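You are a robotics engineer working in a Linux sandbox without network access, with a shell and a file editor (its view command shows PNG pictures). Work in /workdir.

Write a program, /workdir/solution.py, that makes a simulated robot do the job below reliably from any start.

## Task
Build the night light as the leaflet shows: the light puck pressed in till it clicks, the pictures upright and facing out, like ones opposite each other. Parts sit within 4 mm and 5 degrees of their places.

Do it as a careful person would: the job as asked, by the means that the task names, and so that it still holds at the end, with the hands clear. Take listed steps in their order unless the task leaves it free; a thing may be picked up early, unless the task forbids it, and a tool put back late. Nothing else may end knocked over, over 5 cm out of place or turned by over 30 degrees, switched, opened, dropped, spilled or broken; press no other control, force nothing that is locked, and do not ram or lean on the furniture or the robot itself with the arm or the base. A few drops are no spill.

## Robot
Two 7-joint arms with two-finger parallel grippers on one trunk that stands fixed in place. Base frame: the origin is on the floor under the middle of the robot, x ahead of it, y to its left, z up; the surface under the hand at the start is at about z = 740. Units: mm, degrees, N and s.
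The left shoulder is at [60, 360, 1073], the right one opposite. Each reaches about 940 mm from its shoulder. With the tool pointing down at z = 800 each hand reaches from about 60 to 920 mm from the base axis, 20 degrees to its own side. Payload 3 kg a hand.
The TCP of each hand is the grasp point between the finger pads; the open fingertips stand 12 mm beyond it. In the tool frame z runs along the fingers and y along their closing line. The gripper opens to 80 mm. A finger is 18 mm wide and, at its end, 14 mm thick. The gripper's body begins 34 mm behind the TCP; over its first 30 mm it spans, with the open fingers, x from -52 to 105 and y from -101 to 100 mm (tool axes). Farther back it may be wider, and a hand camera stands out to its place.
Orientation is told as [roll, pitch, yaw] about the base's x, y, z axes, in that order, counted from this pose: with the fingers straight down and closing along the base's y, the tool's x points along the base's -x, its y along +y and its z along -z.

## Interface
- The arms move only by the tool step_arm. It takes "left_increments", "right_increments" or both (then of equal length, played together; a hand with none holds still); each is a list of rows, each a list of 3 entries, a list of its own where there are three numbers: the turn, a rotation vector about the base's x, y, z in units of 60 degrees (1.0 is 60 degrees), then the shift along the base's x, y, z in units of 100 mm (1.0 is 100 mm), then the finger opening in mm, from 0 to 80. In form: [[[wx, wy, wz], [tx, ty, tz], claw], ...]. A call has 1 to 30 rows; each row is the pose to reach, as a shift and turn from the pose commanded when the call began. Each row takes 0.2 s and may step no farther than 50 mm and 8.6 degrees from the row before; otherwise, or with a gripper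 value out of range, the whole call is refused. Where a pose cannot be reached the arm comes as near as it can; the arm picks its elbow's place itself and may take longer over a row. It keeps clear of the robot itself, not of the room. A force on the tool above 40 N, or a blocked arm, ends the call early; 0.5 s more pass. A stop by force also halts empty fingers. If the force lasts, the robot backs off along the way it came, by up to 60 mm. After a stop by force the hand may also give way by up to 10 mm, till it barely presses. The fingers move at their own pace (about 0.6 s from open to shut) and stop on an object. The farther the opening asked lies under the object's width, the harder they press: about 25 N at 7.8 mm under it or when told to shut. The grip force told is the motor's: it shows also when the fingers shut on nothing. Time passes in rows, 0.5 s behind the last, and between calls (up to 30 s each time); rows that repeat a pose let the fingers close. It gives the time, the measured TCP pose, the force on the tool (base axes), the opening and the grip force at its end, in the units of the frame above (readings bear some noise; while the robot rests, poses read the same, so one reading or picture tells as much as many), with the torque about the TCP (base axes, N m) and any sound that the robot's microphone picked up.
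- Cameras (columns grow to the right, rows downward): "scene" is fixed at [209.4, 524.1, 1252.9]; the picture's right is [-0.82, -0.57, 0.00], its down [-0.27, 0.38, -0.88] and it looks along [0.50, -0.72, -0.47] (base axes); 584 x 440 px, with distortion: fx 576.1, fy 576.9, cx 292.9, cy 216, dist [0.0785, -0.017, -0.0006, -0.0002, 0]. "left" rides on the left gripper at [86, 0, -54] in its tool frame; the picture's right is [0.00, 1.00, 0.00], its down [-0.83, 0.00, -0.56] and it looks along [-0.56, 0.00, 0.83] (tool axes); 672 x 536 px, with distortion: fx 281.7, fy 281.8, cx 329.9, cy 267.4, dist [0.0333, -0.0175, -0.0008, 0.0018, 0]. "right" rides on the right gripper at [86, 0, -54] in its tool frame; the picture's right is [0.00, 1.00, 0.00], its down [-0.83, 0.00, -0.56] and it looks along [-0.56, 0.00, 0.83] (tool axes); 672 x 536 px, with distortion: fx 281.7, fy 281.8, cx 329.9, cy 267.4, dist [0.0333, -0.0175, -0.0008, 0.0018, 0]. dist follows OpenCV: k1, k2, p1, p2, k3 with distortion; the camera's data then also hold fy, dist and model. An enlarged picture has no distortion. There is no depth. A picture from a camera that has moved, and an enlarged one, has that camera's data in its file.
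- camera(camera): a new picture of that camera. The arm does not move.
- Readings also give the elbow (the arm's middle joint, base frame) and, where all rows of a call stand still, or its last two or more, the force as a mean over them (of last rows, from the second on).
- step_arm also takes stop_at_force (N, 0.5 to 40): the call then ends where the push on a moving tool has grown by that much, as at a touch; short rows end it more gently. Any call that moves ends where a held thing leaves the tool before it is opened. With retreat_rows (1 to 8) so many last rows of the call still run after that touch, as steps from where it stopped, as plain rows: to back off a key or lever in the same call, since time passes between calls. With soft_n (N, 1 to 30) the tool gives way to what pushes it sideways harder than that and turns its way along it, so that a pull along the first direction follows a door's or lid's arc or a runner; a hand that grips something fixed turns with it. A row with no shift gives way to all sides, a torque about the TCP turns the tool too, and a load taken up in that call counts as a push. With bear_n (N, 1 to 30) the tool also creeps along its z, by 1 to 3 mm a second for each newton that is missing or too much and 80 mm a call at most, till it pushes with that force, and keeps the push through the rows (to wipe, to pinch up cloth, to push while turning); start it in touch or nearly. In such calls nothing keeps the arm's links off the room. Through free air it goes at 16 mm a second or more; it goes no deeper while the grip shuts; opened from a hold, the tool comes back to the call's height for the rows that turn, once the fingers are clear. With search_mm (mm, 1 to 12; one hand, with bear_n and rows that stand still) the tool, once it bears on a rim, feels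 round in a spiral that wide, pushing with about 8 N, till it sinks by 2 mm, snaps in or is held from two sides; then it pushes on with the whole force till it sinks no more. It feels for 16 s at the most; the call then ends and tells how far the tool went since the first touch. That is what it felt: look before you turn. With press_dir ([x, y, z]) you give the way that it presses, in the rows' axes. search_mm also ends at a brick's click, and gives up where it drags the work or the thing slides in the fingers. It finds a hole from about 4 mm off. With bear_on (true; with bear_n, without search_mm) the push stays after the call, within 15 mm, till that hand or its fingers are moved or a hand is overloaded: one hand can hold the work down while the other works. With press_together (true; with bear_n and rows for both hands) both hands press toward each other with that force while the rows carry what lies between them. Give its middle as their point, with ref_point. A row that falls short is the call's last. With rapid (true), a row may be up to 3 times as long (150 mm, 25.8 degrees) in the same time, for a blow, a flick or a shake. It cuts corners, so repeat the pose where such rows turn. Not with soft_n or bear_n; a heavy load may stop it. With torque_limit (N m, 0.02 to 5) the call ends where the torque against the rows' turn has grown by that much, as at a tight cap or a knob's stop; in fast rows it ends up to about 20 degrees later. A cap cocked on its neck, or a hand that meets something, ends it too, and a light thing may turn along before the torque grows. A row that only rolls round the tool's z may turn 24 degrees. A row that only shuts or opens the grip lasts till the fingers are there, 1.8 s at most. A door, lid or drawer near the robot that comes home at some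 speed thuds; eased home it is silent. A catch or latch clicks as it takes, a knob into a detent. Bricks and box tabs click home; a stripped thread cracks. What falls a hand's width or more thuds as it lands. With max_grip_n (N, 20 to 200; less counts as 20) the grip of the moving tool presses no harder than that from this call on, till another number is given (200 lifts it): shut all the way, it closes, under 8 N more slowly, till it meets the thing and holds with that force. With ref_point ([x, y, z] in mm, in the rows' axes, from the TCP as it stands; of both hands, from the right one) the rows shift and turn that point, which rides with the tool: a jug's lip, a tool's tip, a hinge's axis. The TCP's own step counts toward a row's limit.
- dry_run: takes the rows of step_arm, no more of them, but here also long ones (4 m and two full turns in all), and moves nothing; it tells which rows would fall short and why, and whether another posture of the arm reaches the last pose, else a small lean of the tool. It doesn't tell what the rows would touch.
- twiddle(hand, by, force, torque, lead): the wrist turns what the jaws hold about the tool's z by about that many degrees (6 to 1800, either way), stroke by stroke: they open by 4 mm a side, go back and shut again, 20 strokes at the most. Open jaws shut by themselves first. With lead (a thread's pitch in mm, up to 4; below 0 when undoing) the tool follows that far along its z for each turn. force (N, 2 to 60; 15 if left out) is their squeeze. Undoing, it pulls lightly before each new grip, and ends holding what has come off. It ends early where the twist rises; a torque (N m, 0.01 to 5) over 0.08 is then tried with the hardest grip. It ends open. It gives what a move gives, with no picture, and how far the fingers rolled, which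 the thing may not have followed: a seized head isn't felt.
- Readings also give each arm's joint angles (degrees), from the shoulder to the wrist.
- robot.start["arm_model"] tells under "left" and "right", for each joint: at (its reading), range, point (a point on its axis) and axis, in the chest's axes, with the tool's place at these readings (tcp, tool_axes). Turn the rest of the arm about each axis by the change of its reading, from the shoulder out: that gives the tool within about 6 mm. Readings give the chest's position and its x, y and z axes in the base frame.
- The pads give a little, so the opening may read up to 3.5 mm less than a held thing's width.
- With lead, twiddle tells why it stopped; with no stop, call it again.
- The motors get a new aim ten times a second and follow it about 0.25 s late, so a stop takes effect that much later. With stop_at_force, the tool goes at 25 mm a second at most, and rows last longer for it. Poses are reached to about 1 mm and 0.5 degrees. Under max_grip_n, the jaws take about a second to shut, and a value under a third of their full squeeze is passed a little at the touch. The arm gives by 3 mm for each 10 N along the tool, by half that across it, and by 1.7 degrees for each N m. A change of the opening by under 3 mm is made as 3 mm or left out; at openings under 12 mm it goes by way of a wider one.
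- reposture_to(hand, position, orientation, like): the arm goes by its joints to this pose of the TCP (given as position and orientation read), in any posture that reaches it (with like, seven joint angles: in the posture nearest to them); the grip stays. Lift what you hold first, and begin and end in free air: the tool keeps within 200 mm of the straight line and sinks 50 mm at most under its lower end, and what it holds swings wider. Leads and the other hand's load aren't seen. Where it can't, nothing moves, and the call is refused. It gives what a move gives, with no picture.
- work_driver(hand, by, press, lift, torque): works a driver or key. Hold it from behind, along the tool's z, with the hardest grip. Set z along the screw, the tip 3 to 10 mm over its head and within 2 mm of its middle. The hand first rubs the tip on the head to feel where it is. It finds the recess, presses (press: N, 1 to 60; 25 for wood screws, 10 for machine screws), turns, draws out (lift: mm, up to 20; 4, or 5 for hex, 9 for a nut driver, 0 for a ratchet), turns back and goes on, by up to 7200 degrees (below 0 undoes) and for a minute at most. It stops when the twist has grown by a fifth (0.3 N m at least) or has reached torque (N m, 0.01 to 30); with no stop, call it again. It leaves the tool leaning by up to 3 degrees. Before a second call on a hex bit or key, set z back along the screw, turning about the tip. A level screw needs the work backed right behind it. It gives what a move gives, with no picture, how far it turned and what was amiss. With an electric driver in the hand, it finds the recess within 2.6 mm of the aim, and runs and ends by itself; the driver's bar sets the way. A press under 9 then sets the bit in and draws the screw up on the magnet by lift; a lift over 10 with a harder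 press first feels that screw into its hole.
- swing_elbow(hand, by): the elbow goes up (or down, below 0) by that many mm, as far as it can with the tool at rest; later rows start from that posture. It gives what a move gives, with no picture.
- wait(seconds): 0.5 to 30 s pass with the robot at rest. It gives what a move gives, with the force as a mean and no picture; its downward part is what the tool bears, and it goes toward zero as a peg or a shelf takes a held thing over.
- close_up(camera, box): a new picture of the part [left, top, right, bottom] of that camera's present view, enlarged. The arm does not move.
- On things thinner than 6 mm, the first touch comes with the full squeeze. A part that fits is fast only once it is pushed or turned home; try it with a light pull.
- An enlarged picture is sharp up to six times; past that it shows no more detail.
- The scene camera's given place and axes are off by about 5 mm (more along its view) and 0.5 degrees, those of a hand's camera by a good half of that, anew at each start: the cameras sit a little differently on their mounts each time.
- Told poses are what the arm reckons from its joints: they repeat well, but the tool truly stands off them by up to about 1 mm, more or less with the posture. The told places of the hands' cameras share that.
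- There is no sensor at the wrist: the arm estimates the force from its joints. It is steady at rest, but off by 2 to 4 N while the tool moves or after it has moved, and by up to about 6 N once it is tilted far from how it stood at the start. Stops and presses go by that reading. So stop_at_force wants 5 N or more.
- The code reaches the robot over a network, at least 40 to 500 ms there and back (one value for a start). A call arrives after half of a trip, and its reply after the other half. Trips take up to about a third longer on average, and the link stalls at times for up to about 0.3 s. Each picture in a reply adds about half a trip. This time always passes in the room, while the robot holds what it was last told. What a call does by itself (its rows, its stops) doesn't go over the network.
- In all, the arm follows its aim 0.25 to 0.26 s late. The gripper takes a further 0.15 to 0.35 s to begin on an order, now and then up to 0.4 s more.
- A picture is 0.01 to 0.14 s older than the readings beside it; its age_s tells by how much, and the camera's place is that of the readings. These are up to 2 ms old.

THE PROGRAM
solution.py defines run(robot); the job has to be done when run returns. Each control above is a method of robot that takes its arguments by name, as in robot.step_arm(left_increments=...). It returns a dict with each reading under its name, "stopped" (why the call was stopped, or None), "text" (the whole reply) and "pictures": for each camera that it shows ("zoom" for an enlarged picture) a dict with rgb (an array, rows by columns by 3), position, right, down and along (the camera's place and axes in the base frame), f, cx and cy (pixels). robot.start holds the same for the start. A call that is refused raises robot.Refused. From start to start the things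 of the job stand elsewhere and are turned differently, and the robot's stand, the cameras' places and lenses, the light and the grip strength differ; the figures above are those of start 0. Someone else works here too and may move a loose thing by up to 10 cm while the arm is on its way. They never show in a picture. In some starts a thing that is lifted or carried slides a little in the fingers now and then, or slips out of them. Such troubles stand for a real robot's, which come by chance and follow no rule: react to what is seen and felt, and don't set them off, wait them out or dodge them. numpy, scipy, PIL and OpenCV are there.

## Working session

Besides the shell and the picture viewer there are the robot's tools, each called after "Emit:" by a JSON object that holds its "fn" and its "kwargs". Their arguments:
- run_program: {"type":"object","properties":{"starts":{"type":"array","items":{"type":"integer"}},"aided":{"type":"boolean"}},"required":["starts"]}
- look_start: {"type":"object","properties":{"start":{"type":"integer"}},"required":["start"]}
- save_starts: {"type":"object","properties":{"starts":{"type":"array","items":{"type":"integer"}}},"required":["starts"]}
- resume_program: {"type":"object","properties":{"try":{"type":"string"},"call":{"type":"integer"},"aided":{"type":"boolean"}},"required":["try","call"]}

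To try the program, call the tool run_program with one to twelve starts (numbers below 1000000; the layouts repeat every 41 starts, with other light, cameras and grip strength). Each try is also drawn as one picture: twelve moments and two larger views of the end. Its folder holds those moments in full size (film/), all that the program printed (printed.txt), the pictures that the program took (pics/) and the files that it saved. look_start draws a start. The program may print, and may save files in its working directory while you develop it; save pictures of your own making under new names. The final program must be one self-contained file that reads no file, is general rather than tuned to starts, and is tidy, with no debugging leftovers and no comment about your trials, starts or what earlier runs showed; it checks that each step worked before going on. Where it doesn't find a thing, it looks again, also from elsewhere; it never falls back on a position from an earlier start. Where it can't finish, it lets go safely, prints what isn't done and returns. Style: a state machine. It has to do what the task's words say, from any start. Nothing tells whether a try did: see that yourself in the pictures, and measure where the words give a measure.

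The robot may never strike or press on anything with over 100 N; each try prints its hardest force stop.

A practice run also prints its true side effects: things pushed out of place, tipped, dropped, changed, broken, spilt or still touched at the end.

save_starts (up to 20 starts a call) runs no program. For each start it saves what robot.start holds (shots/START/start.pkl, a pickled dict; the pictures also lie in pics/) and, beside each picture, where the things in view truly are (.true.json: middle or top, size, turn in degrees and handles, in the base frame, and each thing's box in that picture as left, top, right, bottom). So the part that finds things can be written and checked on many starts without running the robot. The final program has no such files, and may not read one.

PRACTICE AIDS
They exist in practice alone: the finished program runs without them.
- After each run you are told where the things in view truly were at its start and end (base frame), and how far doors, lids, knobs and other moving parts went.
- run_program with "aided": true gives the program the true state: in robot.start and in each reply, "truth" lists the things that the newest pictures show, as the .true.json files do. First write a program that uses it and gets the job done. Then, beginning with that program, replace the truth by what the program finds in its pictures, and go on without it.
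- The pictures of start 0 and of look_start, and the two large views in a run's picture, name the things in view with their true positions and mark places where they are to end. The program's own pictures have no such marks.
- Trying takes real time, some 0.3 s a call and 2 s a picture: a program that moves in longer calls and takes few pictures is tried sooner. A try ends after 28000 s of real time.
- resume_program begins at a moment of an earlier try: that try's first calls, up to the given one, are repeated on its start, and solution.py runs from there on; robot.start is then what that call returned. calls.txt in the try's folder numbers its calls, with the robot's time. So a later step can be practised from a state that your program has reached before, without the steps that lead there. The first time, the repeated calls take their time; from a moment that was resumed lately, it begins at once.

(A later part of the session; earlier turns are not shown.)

```bash
cd /workdir; rm -rf src_v9_wip; cp -r src src_v9_wip; cp src_v7/*.py src/; python3 build.py; cmp solution.py dev/solution_v7_clean.py && echo same; cat src/10_geometry.py src/20_shapes.py src/50_hand.py
```

```text
same
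"""Builds the night light by its leaflet: puck, diffuser, four posts, four picture panels, roof.

The hands' cameras find the things by colour, then closely by fitting the edges of their shapes. Each part is
measured again in the fingers, lowered into its seat by feel and looked at afterwards. Job is the state machine;
after any trouble it surveys the table anew.
"""

import collections
import dataclasses
import enum
import functools
import itertools
import math

import cv2
import numpy as np
from scipy import ndimage
from scipy.spatial import ConvexHull
from scipy.spatial.transform import Rotation

# ---------------------------------------------------------------------------
# Poses (4 x 4 matrices; millimetres and degrees)
# ---------------------------------------------------------------------------

UP = np.array([0.0, 0.0, 1.0])


def pose(position=(0, 0, 0), turn=(0, 0, 0)):
    """The pose with this position and rotation vector."""
    matrix = np.eye(4)
    matrix[:3, :3] = Rotation.from_rotvec(np.array(turn, float), degrees=True).as_matrix()
    matrix[:3, 3] = position
    return matrix


def upright(position, yaw=0.0):
    return pose(position, (0, 0, yaw))


def inverse(frame):
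    return np.linalg.inv(frame)


def place(frame, points):
    return np.asarray(points, float) @ frame[:3, :3].T + frame[:3, 3]


def shifted(frame, shift):
    """The frame moved along the robot's axes."""
    moved = frame.copy()
    moved[:3, 3] += shift
    return moved


def lifted(frame, height):
    return shifted(frame, (0, 0, height))


def turned(frame, point, turn):
    """The frame turned about this point, which like the turn is given in the robot's axes."""
    return pose(point, turn) @ shifted(frame, -point)


def turn_between(start, end):
    return Rotation.from_matrix(end[:3, :3] @ start[:3, :3].T).as_rotvec(degrees=True)


def distance(one, other):
    return float(np.linalg.norm(one[:3, 3] - other[:3, 3]))


def angle(one, other):
    return float(np.linalg.norm(turn_between(one, other)))


def between(start, end, share):
    frame = pose(turn=share * turn_between(start, end)) @ start
    frame[:3, 3] = start[:3, 3] + share * (end[:3, 3] - start[:3, 3])
    return frame


def bearing(vector):
    return math.degrees(math.atan2(vector[1], vector[0]))


def yaw_of(frame):
    return bearing(frame[:3, 0])


def wrap(degrees, period=360.0):
    return (degrees + period / 2) % period - period / 2


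def unit(vectors):
    return vectors / np.maximum(np.linalg.norm(vectors, axis=-1, keepdims=True), 1e-9)


FINGERS_DOWN = pose(turn=(0, 180, 0))


def tool_pose(position, yaw=0.0, pitch=0.0):
    """Fingers down. At yaw 0 the camera is on the robot's side; pitch above 0 raises it."""
    return upright(position, yaw) @ pose(turn=(0, pitch, 0)) @ FINGERS_DOWN


def tool_yaw(tool):
    return wrap(bearing(tool[:3, 1]) - 90)


def slant_of(tool, axis=UP):
    return math.degrees(math.acos(np.clip(-tool[:3, 2] @ axis, -1, 1)))

# ---------------------------------------------------------------------------
# Shapes: unions of convex solids, for fitting to pictures and for clearance
# ---------------------------------------------------------------------------

def box(x, y, z):
    """Corners of a box; each argument is a range, or a half width about zero."""
    spans = [span if np.ndim(span) else (-span, span) for span in (x, y, z)]
    return np.array(list(itertools.product(*spans)), float)


def ring(radius, z, count=36):
    turns = np.arange(count) * 2 * np.pi / count
    return np.column_stack([radius * np.cos(turns), radius * np.sin(turns), np.full(count, z)])


def lathe(*profile):
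    return np.vstack([ring(radius, z) for radius, z in profile])


def square(x, y, half, z):
    return np.array([(x + i * half, y + j * half, z) for i, j in ((1, 1), (-1, 1), (-1, -1), (1, -1))])


def rims(*loops):
    """Marks round openings in a top face."""
    return [(a, b, UP) for loop in loops for a, b in zip(loop, np.roll(loop, 1, axis=0))]


def grooves(half, length):
    """Marks along a groove in each side of a square bar."""
    mouths = [np.array([(half, y, 0), (half, y, length), (1, 0, 0)]) for y in (-2, 2)]
    return [place(upright((0, 0, 0), yaw), mouth) for yaw in range(0, 360, 90) for mouth in mouths]


class Shape:
    """Convex solids given by their corners, and marks: lines on their faces, each as two ends and a normal."""

    def __init__(self, *solids, marks=(), colour=None, pitch=1.5):
        self.colour = colour
        self.solids = solids
        self.corners = np.vstack(solids)
        self.middle = (self.corners.min(axis=0) + self.corners.max(axis=0)) / 2
        self.planes = []
        lines = []
        for corners in solids:
            hull = ConvexHull(corners)
            self.planes.append(np.unique(hull.equations.round(5), axis=0))
            normals = hull.equations[:, :3]
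            for face, k in itertools.product(range(len(normals)), range(3)):
                other = hull.neighbors[face, k]
                if face < other and normals[face] @ normals[other] < 0.99999:
                    ends = corners[np.delete(hull.simplices[face], k)]
                    lines.append((*ends, normals[face], normals[other], normals[face] @ normals[other] < 0.8))
        lines += [(a, b, normal, normal, True) for a, b, normal in marks]
        samples = []
        for a, b, first, second, sharp in lines:
            count = max(1, int(np.linalg.norm(b - a) / pitch))
            samples += [(a + (b - a) * (k + 0.5) / count, unit(b - a), first, second, sharp) for k in range(count)]
        self.points, self.along, self.first, self.second, self.sharp = map(np.array, zip(*samples))
        self.skin = self.points[np.unique((self.points / 5).round(), axis=0, return_index=True)[1]]

    def hides(self, eye, points, margin):
        """Which points the shape, grown by the margin, hides from the eye (all in its own frame)."""
        hidden = np.zeros(len(points), bool)
        for planes in self.planes:
            outside = planes[:, :3] @ eye + planes[:, 3] - margin
            rate = (points - eye) @ planes[:, :3].T
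            rate[np.abs(rate) < 1e-9] = 1e-9
            crossing = -outside / rate
            enter = np.where(rate < 0, crossing, 0).max(axis=1)
            leave = np.where(rate > 0, crossing, 1).min(axis=1)
            hidden |= np.maximum(enter, 0) < np.minimum(leave, 1)
        return hidden

    def gap(self, points):
        """How far the points (in its own frame) stay outside the shape, at the least."""
        return min((points @ planes[:, :3].T + planes[:, 3]).max(axis=1).min() for planes in self.planes)


def tray(half_x, half_y, rack):
    walls = [box(side * np.array([half_x - 5, half_x]), half_y, (0, TRAY_RIM)) for side in (1, -1)]
    walls += [box(half_x, side * np.array([half_y - 5, half_y]), (0, TRAY_RIM)) for side in (1, -1)]
    return Shape(rack, *walls, pitch=5.0)


TABLE_Z = 740.0
TRAY_FLOOR, TRAY_RIM, POST_RACK_TOP = 4.0, 12.0, 18.0
BASE_TOP, RECESS_DEPTH, HOLE_OFFSET = 20.0, 6.0, 44.0
POST_LENGTH, TENON_LENGTH = 85.0, 13.0
PANEL_HEIGHT = 83.0
PUCK_TOP = 18.0
HOLES = HOLE_OFFSET * np.array([(1, -1), (1, 1), (-1, -1), (-1, 1)])

# A part's frame is at the middle of its foot, z up; a post's foot is its shoulder.
# A panel's picture looks along its -x. A tray's x points away from the robot.
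BASE = Shape(box(56, 56, (0, BASE_TOP)), colour="brown", pitch=1.2,
             marks=rims(ring(20.6, BASE_TOP, 72), *[square(x, y, 4.6, BASE_TOP) for x, y in HOLES]))
PUCK = Shape(lathe((19, 0), (20, 1), (20, 17), (19, PUCK_TOP)), lathe((6.5, 10), (6.5, 31), (4.5, 34)), colour="white")
DIFFUSER = Shape(lathe((14, 0), (14, 28)), lathe((13.5, 14), (15, 28), (12, 40), (5, 52), (0.3, 56)), colour="yellow")
POST = Shape(np.vstack([box(8, 8, (0, POST_LENGTH - 1.5)), square(0, 0, 7, POST_LENGTH)]),
             np.vstack([box(4, 4, (1.5 - TENON_LENGTH, 5)), square(0, 0, 3, -TENON_LENGTH)]),
             marks=grooves(8, POST_LENGTH - 1.5), colour="black", pitch=1.0)
PANEL = Shape(box(1.5, 39, (0, PANEL_HEIGHT)), colour="pastel", pitch=1.0)
ROOF = Shape(np.vstack([box(56.5, 56.5, (0, 10)), square(0, 0, 12, 27)]),
             lathe((7, 32), (10.5, 35), (10.5, 47.5), (8, 49)), colour="brown")
BEIGE_TRAY = tray(100, 95, box((43, 67), 81, (0, POST_RACK_TOP)))
GREEN_TRAY = tray(100, 120, box(80, (19, 113), (0, 22)))


def posts_at(*spots):
    return Shape(*[POST.solids[0] + (x, y, 0) for x, y in spots], colour="black", pitch=1.0)


GATE = posts_at((0, HOLE_OFFSET), (0, -HOLE_OFFSET))
CORNER_POSTS = posts_at(*HOLES)

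POST_SLOTS = [upright((55, y, POST_RACK_TOP)) for y in (-66, -22, 22, 66)]
PANEL_SLOTS = [upright((x, 66, TRAY_FLOOR)) for x in (-69, -23, 23, 69)]


@functools.lru_cache(maxsize=None)
def gripper_shape(opening):
    """The gripper's body and fingers, in the tool frame."""
    solids = [box(21, 101, (-105, -34))]
    for side in (1, -1):
        inner = opening / 2
        solids.append(box(9, side * (inner + np.array([0, 14.3])), (-5.5, 12)))
        solids.append(np.vstack([box(9, side * (inner + np.array([8, 15.5])), (-6, -5.5)),
                                 box(11, side * (inner + np.array([10.5, 27])), (-34, -22))]))
    return Shape(*solids, pitch=6.0)


@functools.lru_cache(maxsize=None)
def finger_pads(opening):
    pads = [np.vstack([box(half, side * (opening / 2 + np.array([0, 9.5])), (-5.2, tip))
                       for half, tip in ((8.7, 9), (7.7, 11), (5.7, 12))]) for side in (1, -1)]
    return Shape(*pads, colour="black", pitch=0.7)


CAMERA_AND_WRIST = Shape(box((68, 105), 14, (-72, -35)), box((-55, -20), 26, (-95, -50)), box(46, 46, (-220, -105)),
                         np.vstack([box((70, 75), 7, (-68, -56)), box((20, 25), 7, (-100, -84))]), pitch=6.0)

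# ---------------------------------------------------------------------------
# One arm with its gripper and camera
# ---------------------------------------------------------------------------

class Trouble(Exception):
    """A step did not go as it should."""


class Hand:
    ROW_TURN, ROWS_PER_CALL = 7.5, 20
    GIVE = 0.35     # how far the arm yields to a newton
    FLANGE, WRIST_OFFSET, ARM_LENGTH = 207.0, 88.0, 719.0

    def __init__(self, robot, side):
        self.robot, self.side = robot, side
        self.sign = 1 if side == "left" else -1
        self.shoulder = np.array([60.0, 360.0 * self.sign, 1073.0])
        self.rest = tool_pose((420, 400 * self.sign, 1060))
        self.roll_range = robot.start["arm_model"][side]["range"][6]
        self.sounds = ""
        self.read(robot.start)
        self.claw = 80.0
        self.load = None
        picture = robot.start["pictures"][side]
        told = pose(picture["position"])
        axes = np.column_stack([picture[axis] for axis in ("right", "down", "along")])
        told[:3, :3] = Rotation.from_matrix(axes).as_matrix()
        self.mount = inverse(self.tool) @ told
        self.lens = View(picture, self.mount)
        self.white = None
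        self.dazzled = False    # its camera is too overexposed to show the parts

    def read(self, reply):
        turn = Rotation.from_euler("xyz", reply[self.side + "_orientation"], degrees=True)
        self.tool = pose(reply[self.side + "_position"], turn.as_rotvec(degrees=True)) @ FINGERS_DOWN
        self.aim = self.tool
        self.opening = reply[self.side + "_opening"]
        self.twisted = abs(reply[self.side + "_joint angles"][4]) > 100
        self.sounds += reply.get("heard") or ""

    @property
    def resting(self):
        return distance(self.tool, self.rest) < 20

    def shapes(self, tool=None, opening=None):
        tool = self.tool if tool is None else tool
        return [(gripper_shape(round(self.opening if opening is None else opening)), tool), (CAMERA_AND_WRIST, tool)]

    def unwrapped_yaw(self, tool):
        middle = self.sign * np.mean(self.roll_range) + bearing(tool[:3, 3] - self.shoulder)
        return middle + wrap(tool_yaw(tool) - middle)

    def stretch(self, tool):
        """How far the wrist is from the shoulder at this pose."""
        x, y, z = place(inverse(tool), self.shoulder)
        return math.hypot(math.hypot(x, y) - self.WRIST_OFFSET, z + self.FLANGE)

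    def reaches(self, tool, spare=10.0):
        """Whether the arm is long enough for the pose, and its last joint turns far enough."""
        roll = self.sign * (self.unwrapped_yaw(tool) - bearing(tool[:3, 3] - self.shoulder))
        roll_left = min(roll - self.roll_range[0], self.roll_range[1] - roll)
        return self.stretch(tool) < self.ARM_LENGTH - spare and roll_left > 7 + spare / 2

    def works_at(self, tool, spare=2.0):
        """Whether the hand reaches the pose, and can come down to it from above."""
        return self.reaches(tool, spare) and self.reaches(lifted(tool, 120), spare)

    def awkwardness(self, tool, axis=UP):
        """Grows as the fingers leave this axis and as the hand turns from its easiest heading."""
        return 20 * slant_of(tool, axis) + abs(wrap(tool_yaw(tool) - (-20 if self.side == "left" else 60)))

    def aimed(self, point, span, yaw, pitch):
        """The tool pose, turned like this, from which the camera looks at the point from so far away."""
        tool = tool_pose((0, 0, 0), yaw, pitch)
        return shifted(tool, point - place(tool @ self.mount, (0, 0, span)))

    def path(self, goal, pace):
        """Poses on the straight line to the goal, turning the way that the last joint allows."""
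        first, last = self.unwrapped_yaw(self.aim), self.unwrapped_yaw(goal)
        start = self.aim.copy()
        start[:3, :3] = (pose(turn=(0, 0, last - first)) @ self.aim)[:3, :3]
        turning = math.hypot(last - first, angle(start, goal)) + 0.2 * min(abs(last - first), angle(start, goal))
        count = math.ceil(max(distance(start, goal) / pace, turning / self.ROW_TURN, 1))
        poses = []
        for share in np.arange(1, count + 1) / count:
            frame = between(start, goal, share)
            frame[:3, :3] = pose(turn=(0, 0, (first - last) * (1 - share)))[:3, :3] @ frame[:3, :3]
            poses.append(frame)
        return poses

    def rows(self, poses):
        rows = [[(turn_between(self.aim, frame) / 60).tolist(), ((frame - self.aim)[:3, 3] / 100).tolist(), self.claw]
                for frame in poses]
        return {self.side + "_increments": rows}

    def gets_to(self, tool):
        """Whether the joints allow a steeply slanted pose, which only the robot can tell."""
        if slant_of(tool) < 30:
            return True
        poses = self.path(lifted(tool, 120), 40)[::-3][::-1] + [tool]
        return "would fall short" not in self.robot.dry_run(**self.rows(poses))["text"]

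    def send(self, poses, **options):
        """Plays the poses in one call; returns whether it ended early."""
        reply = self.robot.step_arm(**self.rows(poses), **options)
        self.read(reply)
        stopped = bool(reply["stopped"]) or "out of reach" in reply["text"]
        if not stopped and distance(self.tool, poses[-1]) > 2:
            self.aim = poses[-1]
        if self.load is not None and self.opening < self.load - max(1.5, 0.25 * self.load):
            self.load = None
            raise Trouble(f"the {self.side} hand lost its part")
        return stopped

    def try_move(self, goal, pace=40.0, **options):
        """Goes straight to the goal; returns False where something stopped the hand."""
        for _ in range(12):
            poses = self.path(goal, pace)
            if self.send(poses[:self.ROWS_PER_CALL], **options):
                return False
            if len(poses) <= self.ROWS_PER_CALL:
                return True
        return False

    def move(self, goal, pace=40.0):
        if not self.try_move(goal, pace):
            self.send([self.tool] * 4)
            raise Trouble(f"the {self.side} hand was stopped on its way")
        if distance(self.tool, goal) > 15 or angle(self.tool, goal) > 6:
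            raise Trouble(f"the {self.side} hand fell short")

    def cross_to(self, goal):
        """Moves through free air; where turning on the way would overstretch the arm, it turns at the nearer end."""
        if max(map(self.stretch, self.path(goal, 40))) > self.ARM_LENGTH:
            near, far = sorted((self.tool, goal), key=lambda end: math.dist(end[:3, 3], self.shoulder))
            self.move(shifted(far, (near - far)[:3, 3]))
        self.move(goal)

    def unwind(self):
        """Takes an arm whose wrist has turned over back to its rest, by its joints."""
        self.try_move(lifted(self.tool, 60), 20)
        self.read(self.robot.reposture_to(hand=self.side, position=self.rest[:3, 3].tolist(), orientation=[0, 0, 0],
                                          like=list(self.robot.start[self.side + "_joint angles"])))

    def settle(self, goal, pace=40.0):
        """Moves, then takes out what the arm's readings say is left."""
        self.move(goal, pace)
        for _ in range(3):
            if distance(self.tool, goal) < 0.8 and angle(self.tool, goal) < 0.5:
                break
            self.send([goal, goal])

    def feel(self, goal, force, pace):
        """Moves until the push has grown by this force; returns whether it got all the way."""
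        return self.try_move(goal, pace, stop_at_force=force) and distance(self.tool, goal) < self.GIVE * force

    def rise_to(self, height, pace=40.0):
        if self.tool[2, 3] < height - 2:
            self.move(lifted(self.tool, height - self.tool[2, 3]), pace)

    def open(self, claw):
        self.load, self.claw = None, float(claw)
        if abs(self.opening - claw) > 1.5:
            self.send([self.tool] * 3)

    def grip(self, force):
        self.claw = 0.0
        self.send([self.tool] * 5, max_grip_n=force)

    def calibrate(self):
        """Takes the white from the table and the camera's true place from the finger pads that it sees."""
        picture = self.robot.camera(camera=self.side)["pictures"][self.side]
        if (picture["rgb"].min(axis=2) > 245).mean() > 0.4:
            self.white, self.dazzled = 255.0, True
            return
        white = table_white(picture)
        view = View(picture, self.mount, white)
        pads, along_view = finger_pads(self.opening), self.mount.copy()
        frame = search([view], pads, np.eye(4), (7, 7, 12, 0, 0, 0), along_view, steps=21)
        frame, support = refine([view], pads, frame, (5, 5, 5, 0, 0, 1), along_view)
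        if support > 0.6:
            self.mount = self.lens.frame = inverse(frame) @ self.mount
            self.white = white

    def look(self, points=None, others=()):
        """A view from the hand's camera, enlarged to these points if any are given."""
        if points is None:
            picture = self.robot.camera(camera=self.side)["pictures"][self.side]
        else:
            size = np.array(self.lens.rgb.shape[1::-1], float)
            pixels = np.clip(self.lens.project(place(inverse(self.tool), points)), 0, size)
            low, high = pixels.min(axis=0), pixels.max(axis=0)
            half = size / 2 * np.clip(((high - low) / size).max(), 1 / 6, 1)
            middle = np.clip((low + high) / 2, half, size - half)
            window = [int(value) for value in (*(middle - half), *(middle + half))]
            picture = self.robot.close_up(camera=self.side, box=window)["pictures"]["zoom"]
        hands = [(gripper_shape(round(self.opening)), self.tool, 0.4)] + [(*solid, 3.0) for solid in others]
        return View(picture, self.tool @ self.mount, self.white, hands)
```

```bash
cd /workdir; sed -n 1,430p src/60_job.py
```

```text
# ---------------------------------------------------------------------------
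# The parts
# ---------------------------------------------------------------------------

@dataclasses.dataclass(frozen=True)
class Kind:
    shape: Shape
    side: str           # the hand that fits it
    period: int         # turning it by this much about its z changes nothing; 0 for a round part
    grip_yaws: range    # ways to turn the hand for a grip
    grip_height: float  # of the TCP above its foot
    claw: float         # opening on the way to it
    width: float        # opening while it is held
    squeeze: float
    entry: float        # how far above its seat it first meets its mate

    @property
    def overhang(self):
        """How far it reaches above the TCP."""
        return self.shape.corners[:, 2].max() - self.grip_height


PUCK_KIND = Kind(PUCK, "left", 0, range(0, 360, 15), 31.5, 32, 12.5, 40, RECESS_DEPTH)
DIFFUSER_KIND = Kind(DIFFUSER, "left", 0, range(0, 360, 15), 28, 46, 28.5, 25, 16)
POST_KIND = Kind(POST, "left", 90, range(0, 360, 90), 63, 30, 16, 40, TENON_LENGTH)
PANEL_KIND = Kind(PANEL, "right", 360, range(90, 360, 180), 63, 18, 3, 40, POST_LENGTH)
ROOF_KIND = Kind(ROOF, "right", 90, range(0, 360, 90), 45, 40, 20.7, 60, 7)

# How the parts that stand free show on a chart: the height, half sides or radius, and band of their outline.
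OUTLINES = {PUCK_KIND: (TRAY_FLOOR + PUCK_TOP, 20, 10),
            DIFFUSER_KIND: (32, 16, 12),
            ROOF_KIND: (BASE_TOP, (56, 56), 12)}

# Seats, in the frame of the base. The panels go round it, each with its picture outward.
PUCK_SEAT = upright((0, 0, BASE_TOP - RECESS_DEPTH))
DIFFUSER_SEAT = shifted(PUCK_SEAT, (0, 0, PUCK_TOP))
POST_SEATS = [upright((x, y, BASE_TOP)) for x, y in HOLES]
PANEL_SEATS = [upright((0, 0, 0), yaw) @ upright((HOLE_OFFSET, 0, BASE_TOP), 180) for yaw in (0, -90, 180, 90)]
ROOF_SEAT = upright((0, 0, BASE_TOP + POST_LENGTH - ROOF_KIND.entry))

SQUARE_YAWS = np.arange(-45, 45, 2)
HALF_TURN = upright((0, 0, 0), 180)


@dataclasses.dataclass(eq=False)
class Thing:
    name: str
    shape: Shape
    frame: np.ndarray = None


@dataclasses.dataclass(eq=False)
class Part(Thing):
    kind: Kind = None
    tray: Thing = None
    slot: np.ndarray = None     # in the frame of the tray, for a part that stands in a rack
    seat: np.ndarray = None     # in the frame of the base
    colour: str = None
    sought: bool = False        # a hand has gone for it, so it may have left its slot
    fitted: bool = False

    @property
    def unread(self):
        """Whether it is a panel whose picture has not been looked at yet."""
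        return self.kind is PANEL_KIND and self.colour is None

    @property
    def tilted(self):
        return self.frame is not None and self.frame[2, 2] < 0.99

    @property
    def lying(self):
        return self.tilted and self.frame[2, 2] < 0.8

    @property
    def middle(self):
        return place(self.frame, self.shape.middle)

    def seatings(self, hold):
        """The tool poses, in the frame of the base, that put the part in its seat if it is held like this."""
        return [self.seat @ upright((0, 0, 0), yaw) @ inverse(hold) for yaw in range(0, 360, self.kind.period or 15)]


@dataclasses.dataclass(frozen=True)
class Handle:
    """A way to move the base."""
    thing: Thing        # what the fingers touch
    tool: np.ndarray    # the tool's pose, in the frame of the base
    claw: float         # opening on the way to it
    width: float        # opening while it is held; 0 where the fingers only drag it, and so cannot turn it


def outline(shape, frame, margin):
    """Corners of a box round the shape."""
    return place(frame, box(*zip(shape.corners.min(axis=0) - margin, shape.corners.max(axis=0) + margin)))


def gap_between(one, one_frame, other, other_frame):
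    into = inverse(other_frame) @ one_frame
    return min(other.gap(place(into, one.skin)), one.gap(place(inverse(into), other.skin)))


def workable(demands, base, spare):
    return all(any(hand.works_at(base @ tool, spare) for tool in tools) for hand, tools in demands)


def read_panel(view, frame, screens):
    """The colour of a panel, and whether the face that the view shows bears a figure."""
    y, z = np.meshgrid(np.arange(-30.0, 31), np.arange(22.0, 76))
    points = place(frame, np.stack([0 * y, y, z], axis=-1))
    rgb = view.sample(view.project(points))
    seen = view.sees(points.reshape(-1, 3), screens).reshape(y.shape)
    green = cv2.GaussianBlur(rgb[..., 1], (3, 3), 0.7)
    darker = green < 0.8 * ndimage.grey_closing(green, (25, 25))
    return max(("pink", "blue"), key=lambda colour: likeness(colour, rgb)[seen].sum()), darker[seen].mean() > 0.12


# ---------------------------------------------------------------------------
# The job
# ---------------------------------------------------------------------------

class State(enum.Enum):
    SURVEY = enum.auto()
    SEEK = enum.auto()
    MAKE_ROOM = enum.auto()
    NEXT_PART = enum.auto()
    LOCATE = enum.auto()
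    GRASP = enum.auto()
    CARRY = enum.auto()
    ALIGN = enum.auto()
    INSERT = enum.auto()
    PRESS = enum.auto()
    CHECK = enum.auto()
    PUT_BACK = enum.auto()
    GIVE_UP = enum.auto()
    WITHDRAW = enum.auto()
    DONE = enum.auto()


class Job:
    """The left hand fits the puck, the diffuser and the posts; then it watches the right hand fit the rest."""

    VISITS = 8      # to one state for one part, before the job is given up
    HANDLING = (State.GRASP, State.CARRY, State.ALIGN, State.INSERT, State.PRESS, State.CHECK, State.PUT_BACK)

    # Where the left and the right hand look over the table from: x, y and pitch.
    SURVEY_SPOTS = (((660, 130, 15), (660, -230, 15)),
                    ((700, 200, 0), (700, -130, 0)),
                    ((560, 260, 10), (560, -360, 10)))
    # The yaws and pitches from which a hand looks at one spot.
    SIDES = ((70, 0), (-20, 30), (-110, 0), (-20, 0), (25, -5), (-65, -5), (-20, -15))

    def __init__(self, robot):
        self.robot = robot
        self.hands = {side: Hand(robot, side) for side in ("left", "right")}
        self.left, self.right = self.hands.values()
        self.base = Thing("base", BASE)
        beige, green = self.trays = Thing("beige tray", BEIGE_TRAY), Thing("green tray", GREEN_TRAY)
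        stock = [("puck", PUCK_KIND, beige, None, PUCK_SEAT), ("diffuser", DIFFUSER_KIND, beige, None, DIFFUSER_SEAT),
                 *[("post", POST_KIND, beige, *spots) for spots in zip(POST_SLOTS, POST_SEATS)],
                 *[("panel", PANEL_KIND, green, *spots) for spots in zip(PANEL_SLOTS, PANEL_SEATS)],
                 ("roof", ROOF_KIND, green, None, ROOF_SEAT)]
        self.parts = [Part(name, kind.shape, None, kind, *rest) for name, kind, *rest in stock]
        self.table_edge = None
        self.hand, self.part = self.left, self.parts[0]
        self.grasp_pose = None      # of the tool, as it takes the part
        self.origin = None          # of the part, as it was taken
        self.hold = None            # of the part, in the tool frame
        self.seat = None            # of the part, once it is in its place
        self.last_touch = None      # where the part was last in the hand or under it
        self.visits = collections.Counter()

    def run(self):
        """Each state is the method of its name, which returns the next state."""
        after_trouble = {State.GIVE_UP: State.WITHDRAW, State.WITHDRAW: State.DONE}
        state = State.SURVEY
        while state is not State.DONE:
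            self.visits[state, self.part] += 1
            if self.visits[state, self.part] > self.VISITS:
                state = State.GIVE_UP
            try:
                state = getattr(self, state.name.lower())()
            except (Trouble, self.robot.Refused) as trouble:
                print(f"{state.name}: {trouble}")
                if state in self.HANDLING:
                    self.last_touch = self.hand.tool[:3, 3]
                state = after_trouble.get(state, State.SURVEY)
        missing = [part.name for part in self.parts if not part.fitted]
        print("Not fitted: " + ", ".join(missing) if missing else "The night light is built.")

    # What is where

    def other(self, hand):
        return self.right if hand is self.left else self.left

    @property
    def eye(self):
        """The hand that looks at the parts: the working one, unless its camera is dazzled."""
        return self.other(self.hand) if self.hand.dazzled else self.hand

    def things(self, *but):
        return [each for each in (self.base, *self.trays, *self.parts) if each.frame is not None and each not in but]

    def screens(self, *but):
        return [(thing.shape, thing.frame, -0.3) for thing in self.things(*but)]

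    def set_base(self, frame):
        """The base is at this pose, and with it all that is fitted to it."""
        self.base.frame = frame
        for part in self.parts:
            if part.fitted:
                part.frame = frame @ part.seat

    def set_tray(self, tray, frame):
        """The tray is at this pose, and with it the parts that still stand in its rack."""
        tray.frame = frame
        for part in self.parts:
            if part.tray is tray and part.slot is not None and not part.sought:
                part.frame = frame @ part.slot

    def look(self, hand, points=None):
        return hand.look(points, self.other(hand).shapes())

    def overview(self, hand):
        """A view of the table under the hand; for a dazzled hand, the other one comes over to take it."""
        if not hand.dazzled:
            return self.look(hand)
        eye, point = self.other(hand), (*hand.tool[:2, 3], TABLE_Z)
        before = eye.tool
        self.park(hand)
        self.travel(eye, eye.aimed(point, 450, -70 * eye.sign, 0))
        view = self.look(eye)
        self.travel(eye, before)
        return view

    def fit_base(self, views, span):
        """Finds the base round where it is believed to be; returns the support."""
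        frame, support = fit(views, BASE, self.base.frame, (span, span, 0, 0, 0, 2 + span / 4), (2, 2, 0.5, 0, 0, 2),
                             screens=self.screens(self.base))
        if support > 0.6:
            self.set_base(frame)
        return support

    def find_base(self, span):
        if self.fit_base([self.look(self.eye, outline(BASE, self.base.frame, span + 4))], span) <= 0.6:
            raise Trouble("the base is not where it was")

    def take_stock(self, views):
        """Finds the trays, the base and the parts still to come; returns what is missing."""
        for tray, colour, half in zip(self.trays, ("beige", "green"), ((100, 95), (100, 120))):
            frame, score = Chart(views, TRAY_RIM, colour).best(half, 10, np.arange(-60, 61, 2))
            if score < 0.4:
                return [tray]
            self.set_tray(tray, frame)
        if not self.spot_base(views):
            return [self.base]
        table = Chart(views, 0, "grey").values[:, np.abs(Chart.Y[0] - self.base.frame[1, 3]) < 100].mean(axis=1)
        if self.table_edge is None:
            self.table_edge = Chart.X[np.argmax(ndimage.minimum_filter1d(table, 9, origin=-4) > 0.8), 0]
        held = self.part if self.hand.load else None
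        loose = [part for part in self.parts if (part.slot is None or part.sought) and not part.fitted]
        return [part for part in loose if part is not held and not part.tilted and not self.spot(part, views)]

    def spot_base(self, views):
        before, begun = self.base.frame, self.parts[0].fitted
        allowed = Chart.within(before, 130, 130) if begun else True
        frame, score = Chart(views, BASE_TOP, "brown").best(
            (56, 56), 12, SQUARE_YAWS, allowed & ~Chart.within(self.trays[1].frame, 120, 140))
        if not begun:
            self.set_base(frame)
            return score > 0.5
        fits = []
        for guess in (before, upright(frame[:3, 3], yaw_of(before) + wrap(yaw_of(frame) - yaw_of(before), 90))):
            self.set_base(guess)
            fits.append((self.fit_base(views, 12), self.base.frame))
        support, frame = max(fits, key=lambda found: found[0])
        self.set_base(frame if support > 0.6 and (distance(frame, before) > 4 or angle(frame, before) > 3) else before)
        return support > 0.6

    def spot(self, part, views):
        """Finds a part in its slot or its seat, or standing free in its tray or near where it was last seen."""
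        guesses = [self.base.frame @ part.seat] if part.sought else []
        if part.slot is not None:
            guesses.append(part.tray.frame @ part.slot)
        if part.kind in OUTLINES:
            allowed = Chart.within(part.tray.frame, 100, 110)
            if part.frame is not None:
                allowed |= Chart.within(upright(part.frame[:3, 3]), 140, 140)
            if part.kind is ROOF_KIND:
                allowed &= ~Chart.within(self.base.frame, 70, 70)
            height, half, band = OUTLINES[part.kind]
            yaws = SQUARE_YAWS if part.kind.period else (0,)
            frame, score = Chart(views, height, part.shape.colour).best(half, band, yaws, allowed)
            if score > 0.45:
                guesses.append(lifted(frame, self.floor_at(frame)))
        turn, screens = 3 if part.kind.period else 0, self.screens(part)
        fits = [fit(views, part.shape, guess, (5, 5, 0, 0, 0, turn), (3, 3, 0.2, 0, 0, turn), screens=screens)
                for guess in guesses]
        frame, support = max(fits, key=lambda found: found[1], default=(None, 0.0))
        if support > 0.5:
            part.frame = frame
        return support > 0.5

    def floor_at(self, frame):
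        """How far above the table a thing stands at this spot."""
        for each in self.trays:
            if (np.abs(place(inverse(each.frame), frame[:3, 3])) < each.shape.corners.max(axis=0))[:2].all():
                return TRAY_FLOOR
        return 0.0

    def shows(self, part, tool):
        """The share of the part that other things leave in view of the camera, from this tool pose."""
        into = inverse(tool)
        screens = [(shape, into @ frame, margin) for shape, frame, margin in self.screens(part)]
        return self.eye.lens.sees(place(into @ part.frame, part.shape.skin), screens).mean()

    def sight(self, part, spans):
        """Looks closely for the part round where it is believed to stand; returns its pose and the view."""
        turn = 3 if part.kind.period or part.lying else 0
        level, best = inverse(part.frame) @ upright(part.frame[:3, 3]), (0.0, None, None)
        for span in spans:
            if best[0] < 0.8:
                view = self.look(self.eye, outline(part.shape, part.frame, span + 3))
                frame, support = fit([view], part.shape, part.frame, (span, span, 0, 0, 0, turn),
                                     (3, 3, 0.2, 0, 0, turn), level, self.screens(part))
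                best = max(best, (support, frame, view), key=lambda found: found[0])
        if best[0] < 0.55:
            raise Trouble(f"the {part.name} is not where it was")
        return best[1:]

    def find_standing(self, part):
        """Finds the part closely, from above its grip if it shows from there; a panel aslant, to see its face."""
        hand, grip = self.eye, self.choose_grip(part)
        above = lifted(grip, part.kind.overhang + 52)
        if part.kind is PANEL_KIND:
            above = tool_pose(above[:3, 3], tool_yaw(grip) - wrap(tool_yaw(grip)) / 2)
        while self.clearance(hand.shapes(above)) < 10:
            above = lifted(above, 10)
        spots = [above] + [hand.aimed(part.middle, 230, yaw, 0) for yaw in (0, 45, -45, 90, -90)]
        spots += [hand.aimed(part.middle, 300, yaw * hand.sign, -20) for yaw in (-45, -30, -60)]
        spots = [spot for spot in spots if hand.reaches(spot, 2) and self.shows(part, spot) > 0.4] or [above]
        self.travel(hand, spots[(self.visits[State.LOCATE, part] - 1) % len(spots)])
        frame, view = self.sight(part, (10, 24))
        if part.slot is not None and distance(frame, part.tray.frame @ part.slot) < 12:
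            self.set_tray(part.tray, shifted(part.tray.frame, (*(frame - part.tray.frame @ part.slot)[:2, 3], 0)))
        return frame, view

    def look_round(self, point, span, points=None):
        """Views of a spot on the table from several sides."""
        hand, target, views = self.eye, np.array([*point[:2], TABLE_Z + 30]), []
        spots = [hand.aimed(target, span, yaw * hand.sign, pitch) for yaw, pitch in self.SIDES]
        for spot in sorted([spot for spot in spots if hand.reaches(spot, 2)][:4], key=hand.unwrapped_yaw):
            self.travel(hand, spot)
            views.append(self.look(hand, points))
        if not views:
            raise Trouble(f"the {hand.side} hand cannot look there")
        return views

    def guess_attitude(self, part, views):
        """The likeliest pose of a part that may lie anyhow round where it was last touched."""
        others = self.screens(part, *self.trays, *([] if part.kind is ROOF_KIND else [self.base]))
        twins = [screen for screen in others if screen[0].colour == part.shape.colour]
        cloud = Cloud(views, self.last_touch, part.shape.colour, twins, others)
        found = [cloud.best(part.shape, radius) for radius in (30, 100, 210)]
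        guesses = [frame for frame, score in found if score > 0.08]
        return clearly_best([refine(views, part.shape, frame, (5, 5, 5, 8, 8, 8), pose(part.shape.middle),
                                    self.screens(part), (3, 2, 1.4, 1, 1)) for frame in [part.frame] + guesses])[0]

    def size_up(self, part, guess):
        """Looks closely, from several sides, at a part that may lie anyhow; returns its pose and a view."""
        shape, pivot, screens, fits = part.shape, pose(part.shape.middle), self.screens(part), []
        views = self.look_round(place(guess, shape.middle), 260, outline(shape, guess, 20))
        for flip, spin in itertools.product((0, 180), set(part.kind.period * np.arange(4) / 4)):
            way = guess @ pivot @ pose(turn=(flip, 0, 0)) @ upright((0, 0, 0), spin) @ inverse(pivot)
            way = search(views, shape, way, (5, 5, 16, 0, 0, 0), pivot, screens)
            fits.append(refine(views, shape, way, (3, 3, 3, 4, 4, 8), pivot, screens, (1.4, 1, 0.7, 0.7, 0.5)))
        frame, support = max(fits, key=lambda found: found[1] - angle(found[0], part.frame) / 6000)
        if support < 0.7:
            raise Trouble(f"the {part.name} was not made out")
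        return frame, views[0]

    def sort_panel(self, panel, view):
        """Reads which way the panel faces, and gives it the seat opposite its like or beside the first panel."""
        colour, figure = read_panel(view, panel.frame, self.screens(panel))
        colours = [each.colour for each in self.parts if each.colour] + [colour]
        if colours.count(colour) > 2:
            raise Trouble("the panel's colour was not made out")
        if figure != (place(inverse(panel.frame), view.frame[:3, 3])[0] < 0):
            panel.frame, panel.slot = panel.frame @ HALF_TURN, panel.slot @ HALF_TURN
        panel.colour, panel.seat = colour, PANEL_SEATS[(colour != colours[0]) + 2 * (colours.count(colour) - 1)]

    def view_seat(self):
        """The seat's pose and views of the part, taken from the same spot so that the arm's own errors cancel."""
        part = self.part
        if self.hand is self.left:
            self.find_base(5)
            return self.base.frame @ part.seat, [self.look(self.eye, outline(part.shape, part.frame, 5))]
        seat = self.base.frame @ part.seat
        posts, frame = (GATE, seat) if part.kind is PANEL_KIND else (CORNER_POSTS, lifted(self.base.frame, BASE_TOP))
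        points = np.vstack([outline(posts, frame, 6), outline(part.shape, part.frame, 6)])
        screens = self.screens(*[each for each in self.parts if each.kind is POST_KIND])
        views = [self.look(hand, points) for hand in (self.right, self.left) if not hand.dazzled]
        seen, support, second = frame, 1.0, 1.0
        if part.kind is PANEL_KIND and not self.right.dazzled:
            seen, support = fit(views[:1], posts, frame, (4, 4, 0, 0, 0, 2), (2, 2, 0.5, 0, 0, 2), screens=screens)
        if not self.left.dazzled:
            watched, second = fit(views[-1:], posts, seen, (5, 5, 3, 0, 0, 0), (2, 2, 2, 0, 0, 0.3), screens=screens)
            views[-1].frame = seen @ inverse(watched) @ views[-1].frame
        if min(support, second) < 0.55:
            raise Trouble("the posts are not where they were")
        return seen @ inverse(frame) @ seat, views

    def find_held(self, views):
        """The pose of the part in the fingers, where it may have slid or turned."""
        part, hand = self.part, self.hand
        doubt, slide = (3, 1, 3, 0.5, 3, 2 if part.kind.period else 0), part.kind.overhang / 2 + 5

        def fit_held(slip, spans):
            guess = hand.tool @ slip @ self.hold
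            return fit(views, part.shape, guess, spans, doubt, inverse(self.hold), self.screens(part))

        found = clearly_best([fit_held(pose(), (4, 0, 4, 0, 4, 0)),
                              fit_held(pose((0, 0, slide)), (8, 0, slide + 3, 0, 0, 0))])
        for turn in [(0, 0, 0)] + [turn for by in (7, -7, 14, -14) for turn in ((0, by, 0), (0, 0, by))]:
            if found[1] < 0.78:
                found = clearly_best([found, fit_held(pose((0, 0, slide), turn), (12, 0, slide + 3, 0, 4, 0))])
        if found[1] < 0.55:
            raise Trouble(f"the {part.name} was not made out in the fingers")
        return found[0]
```

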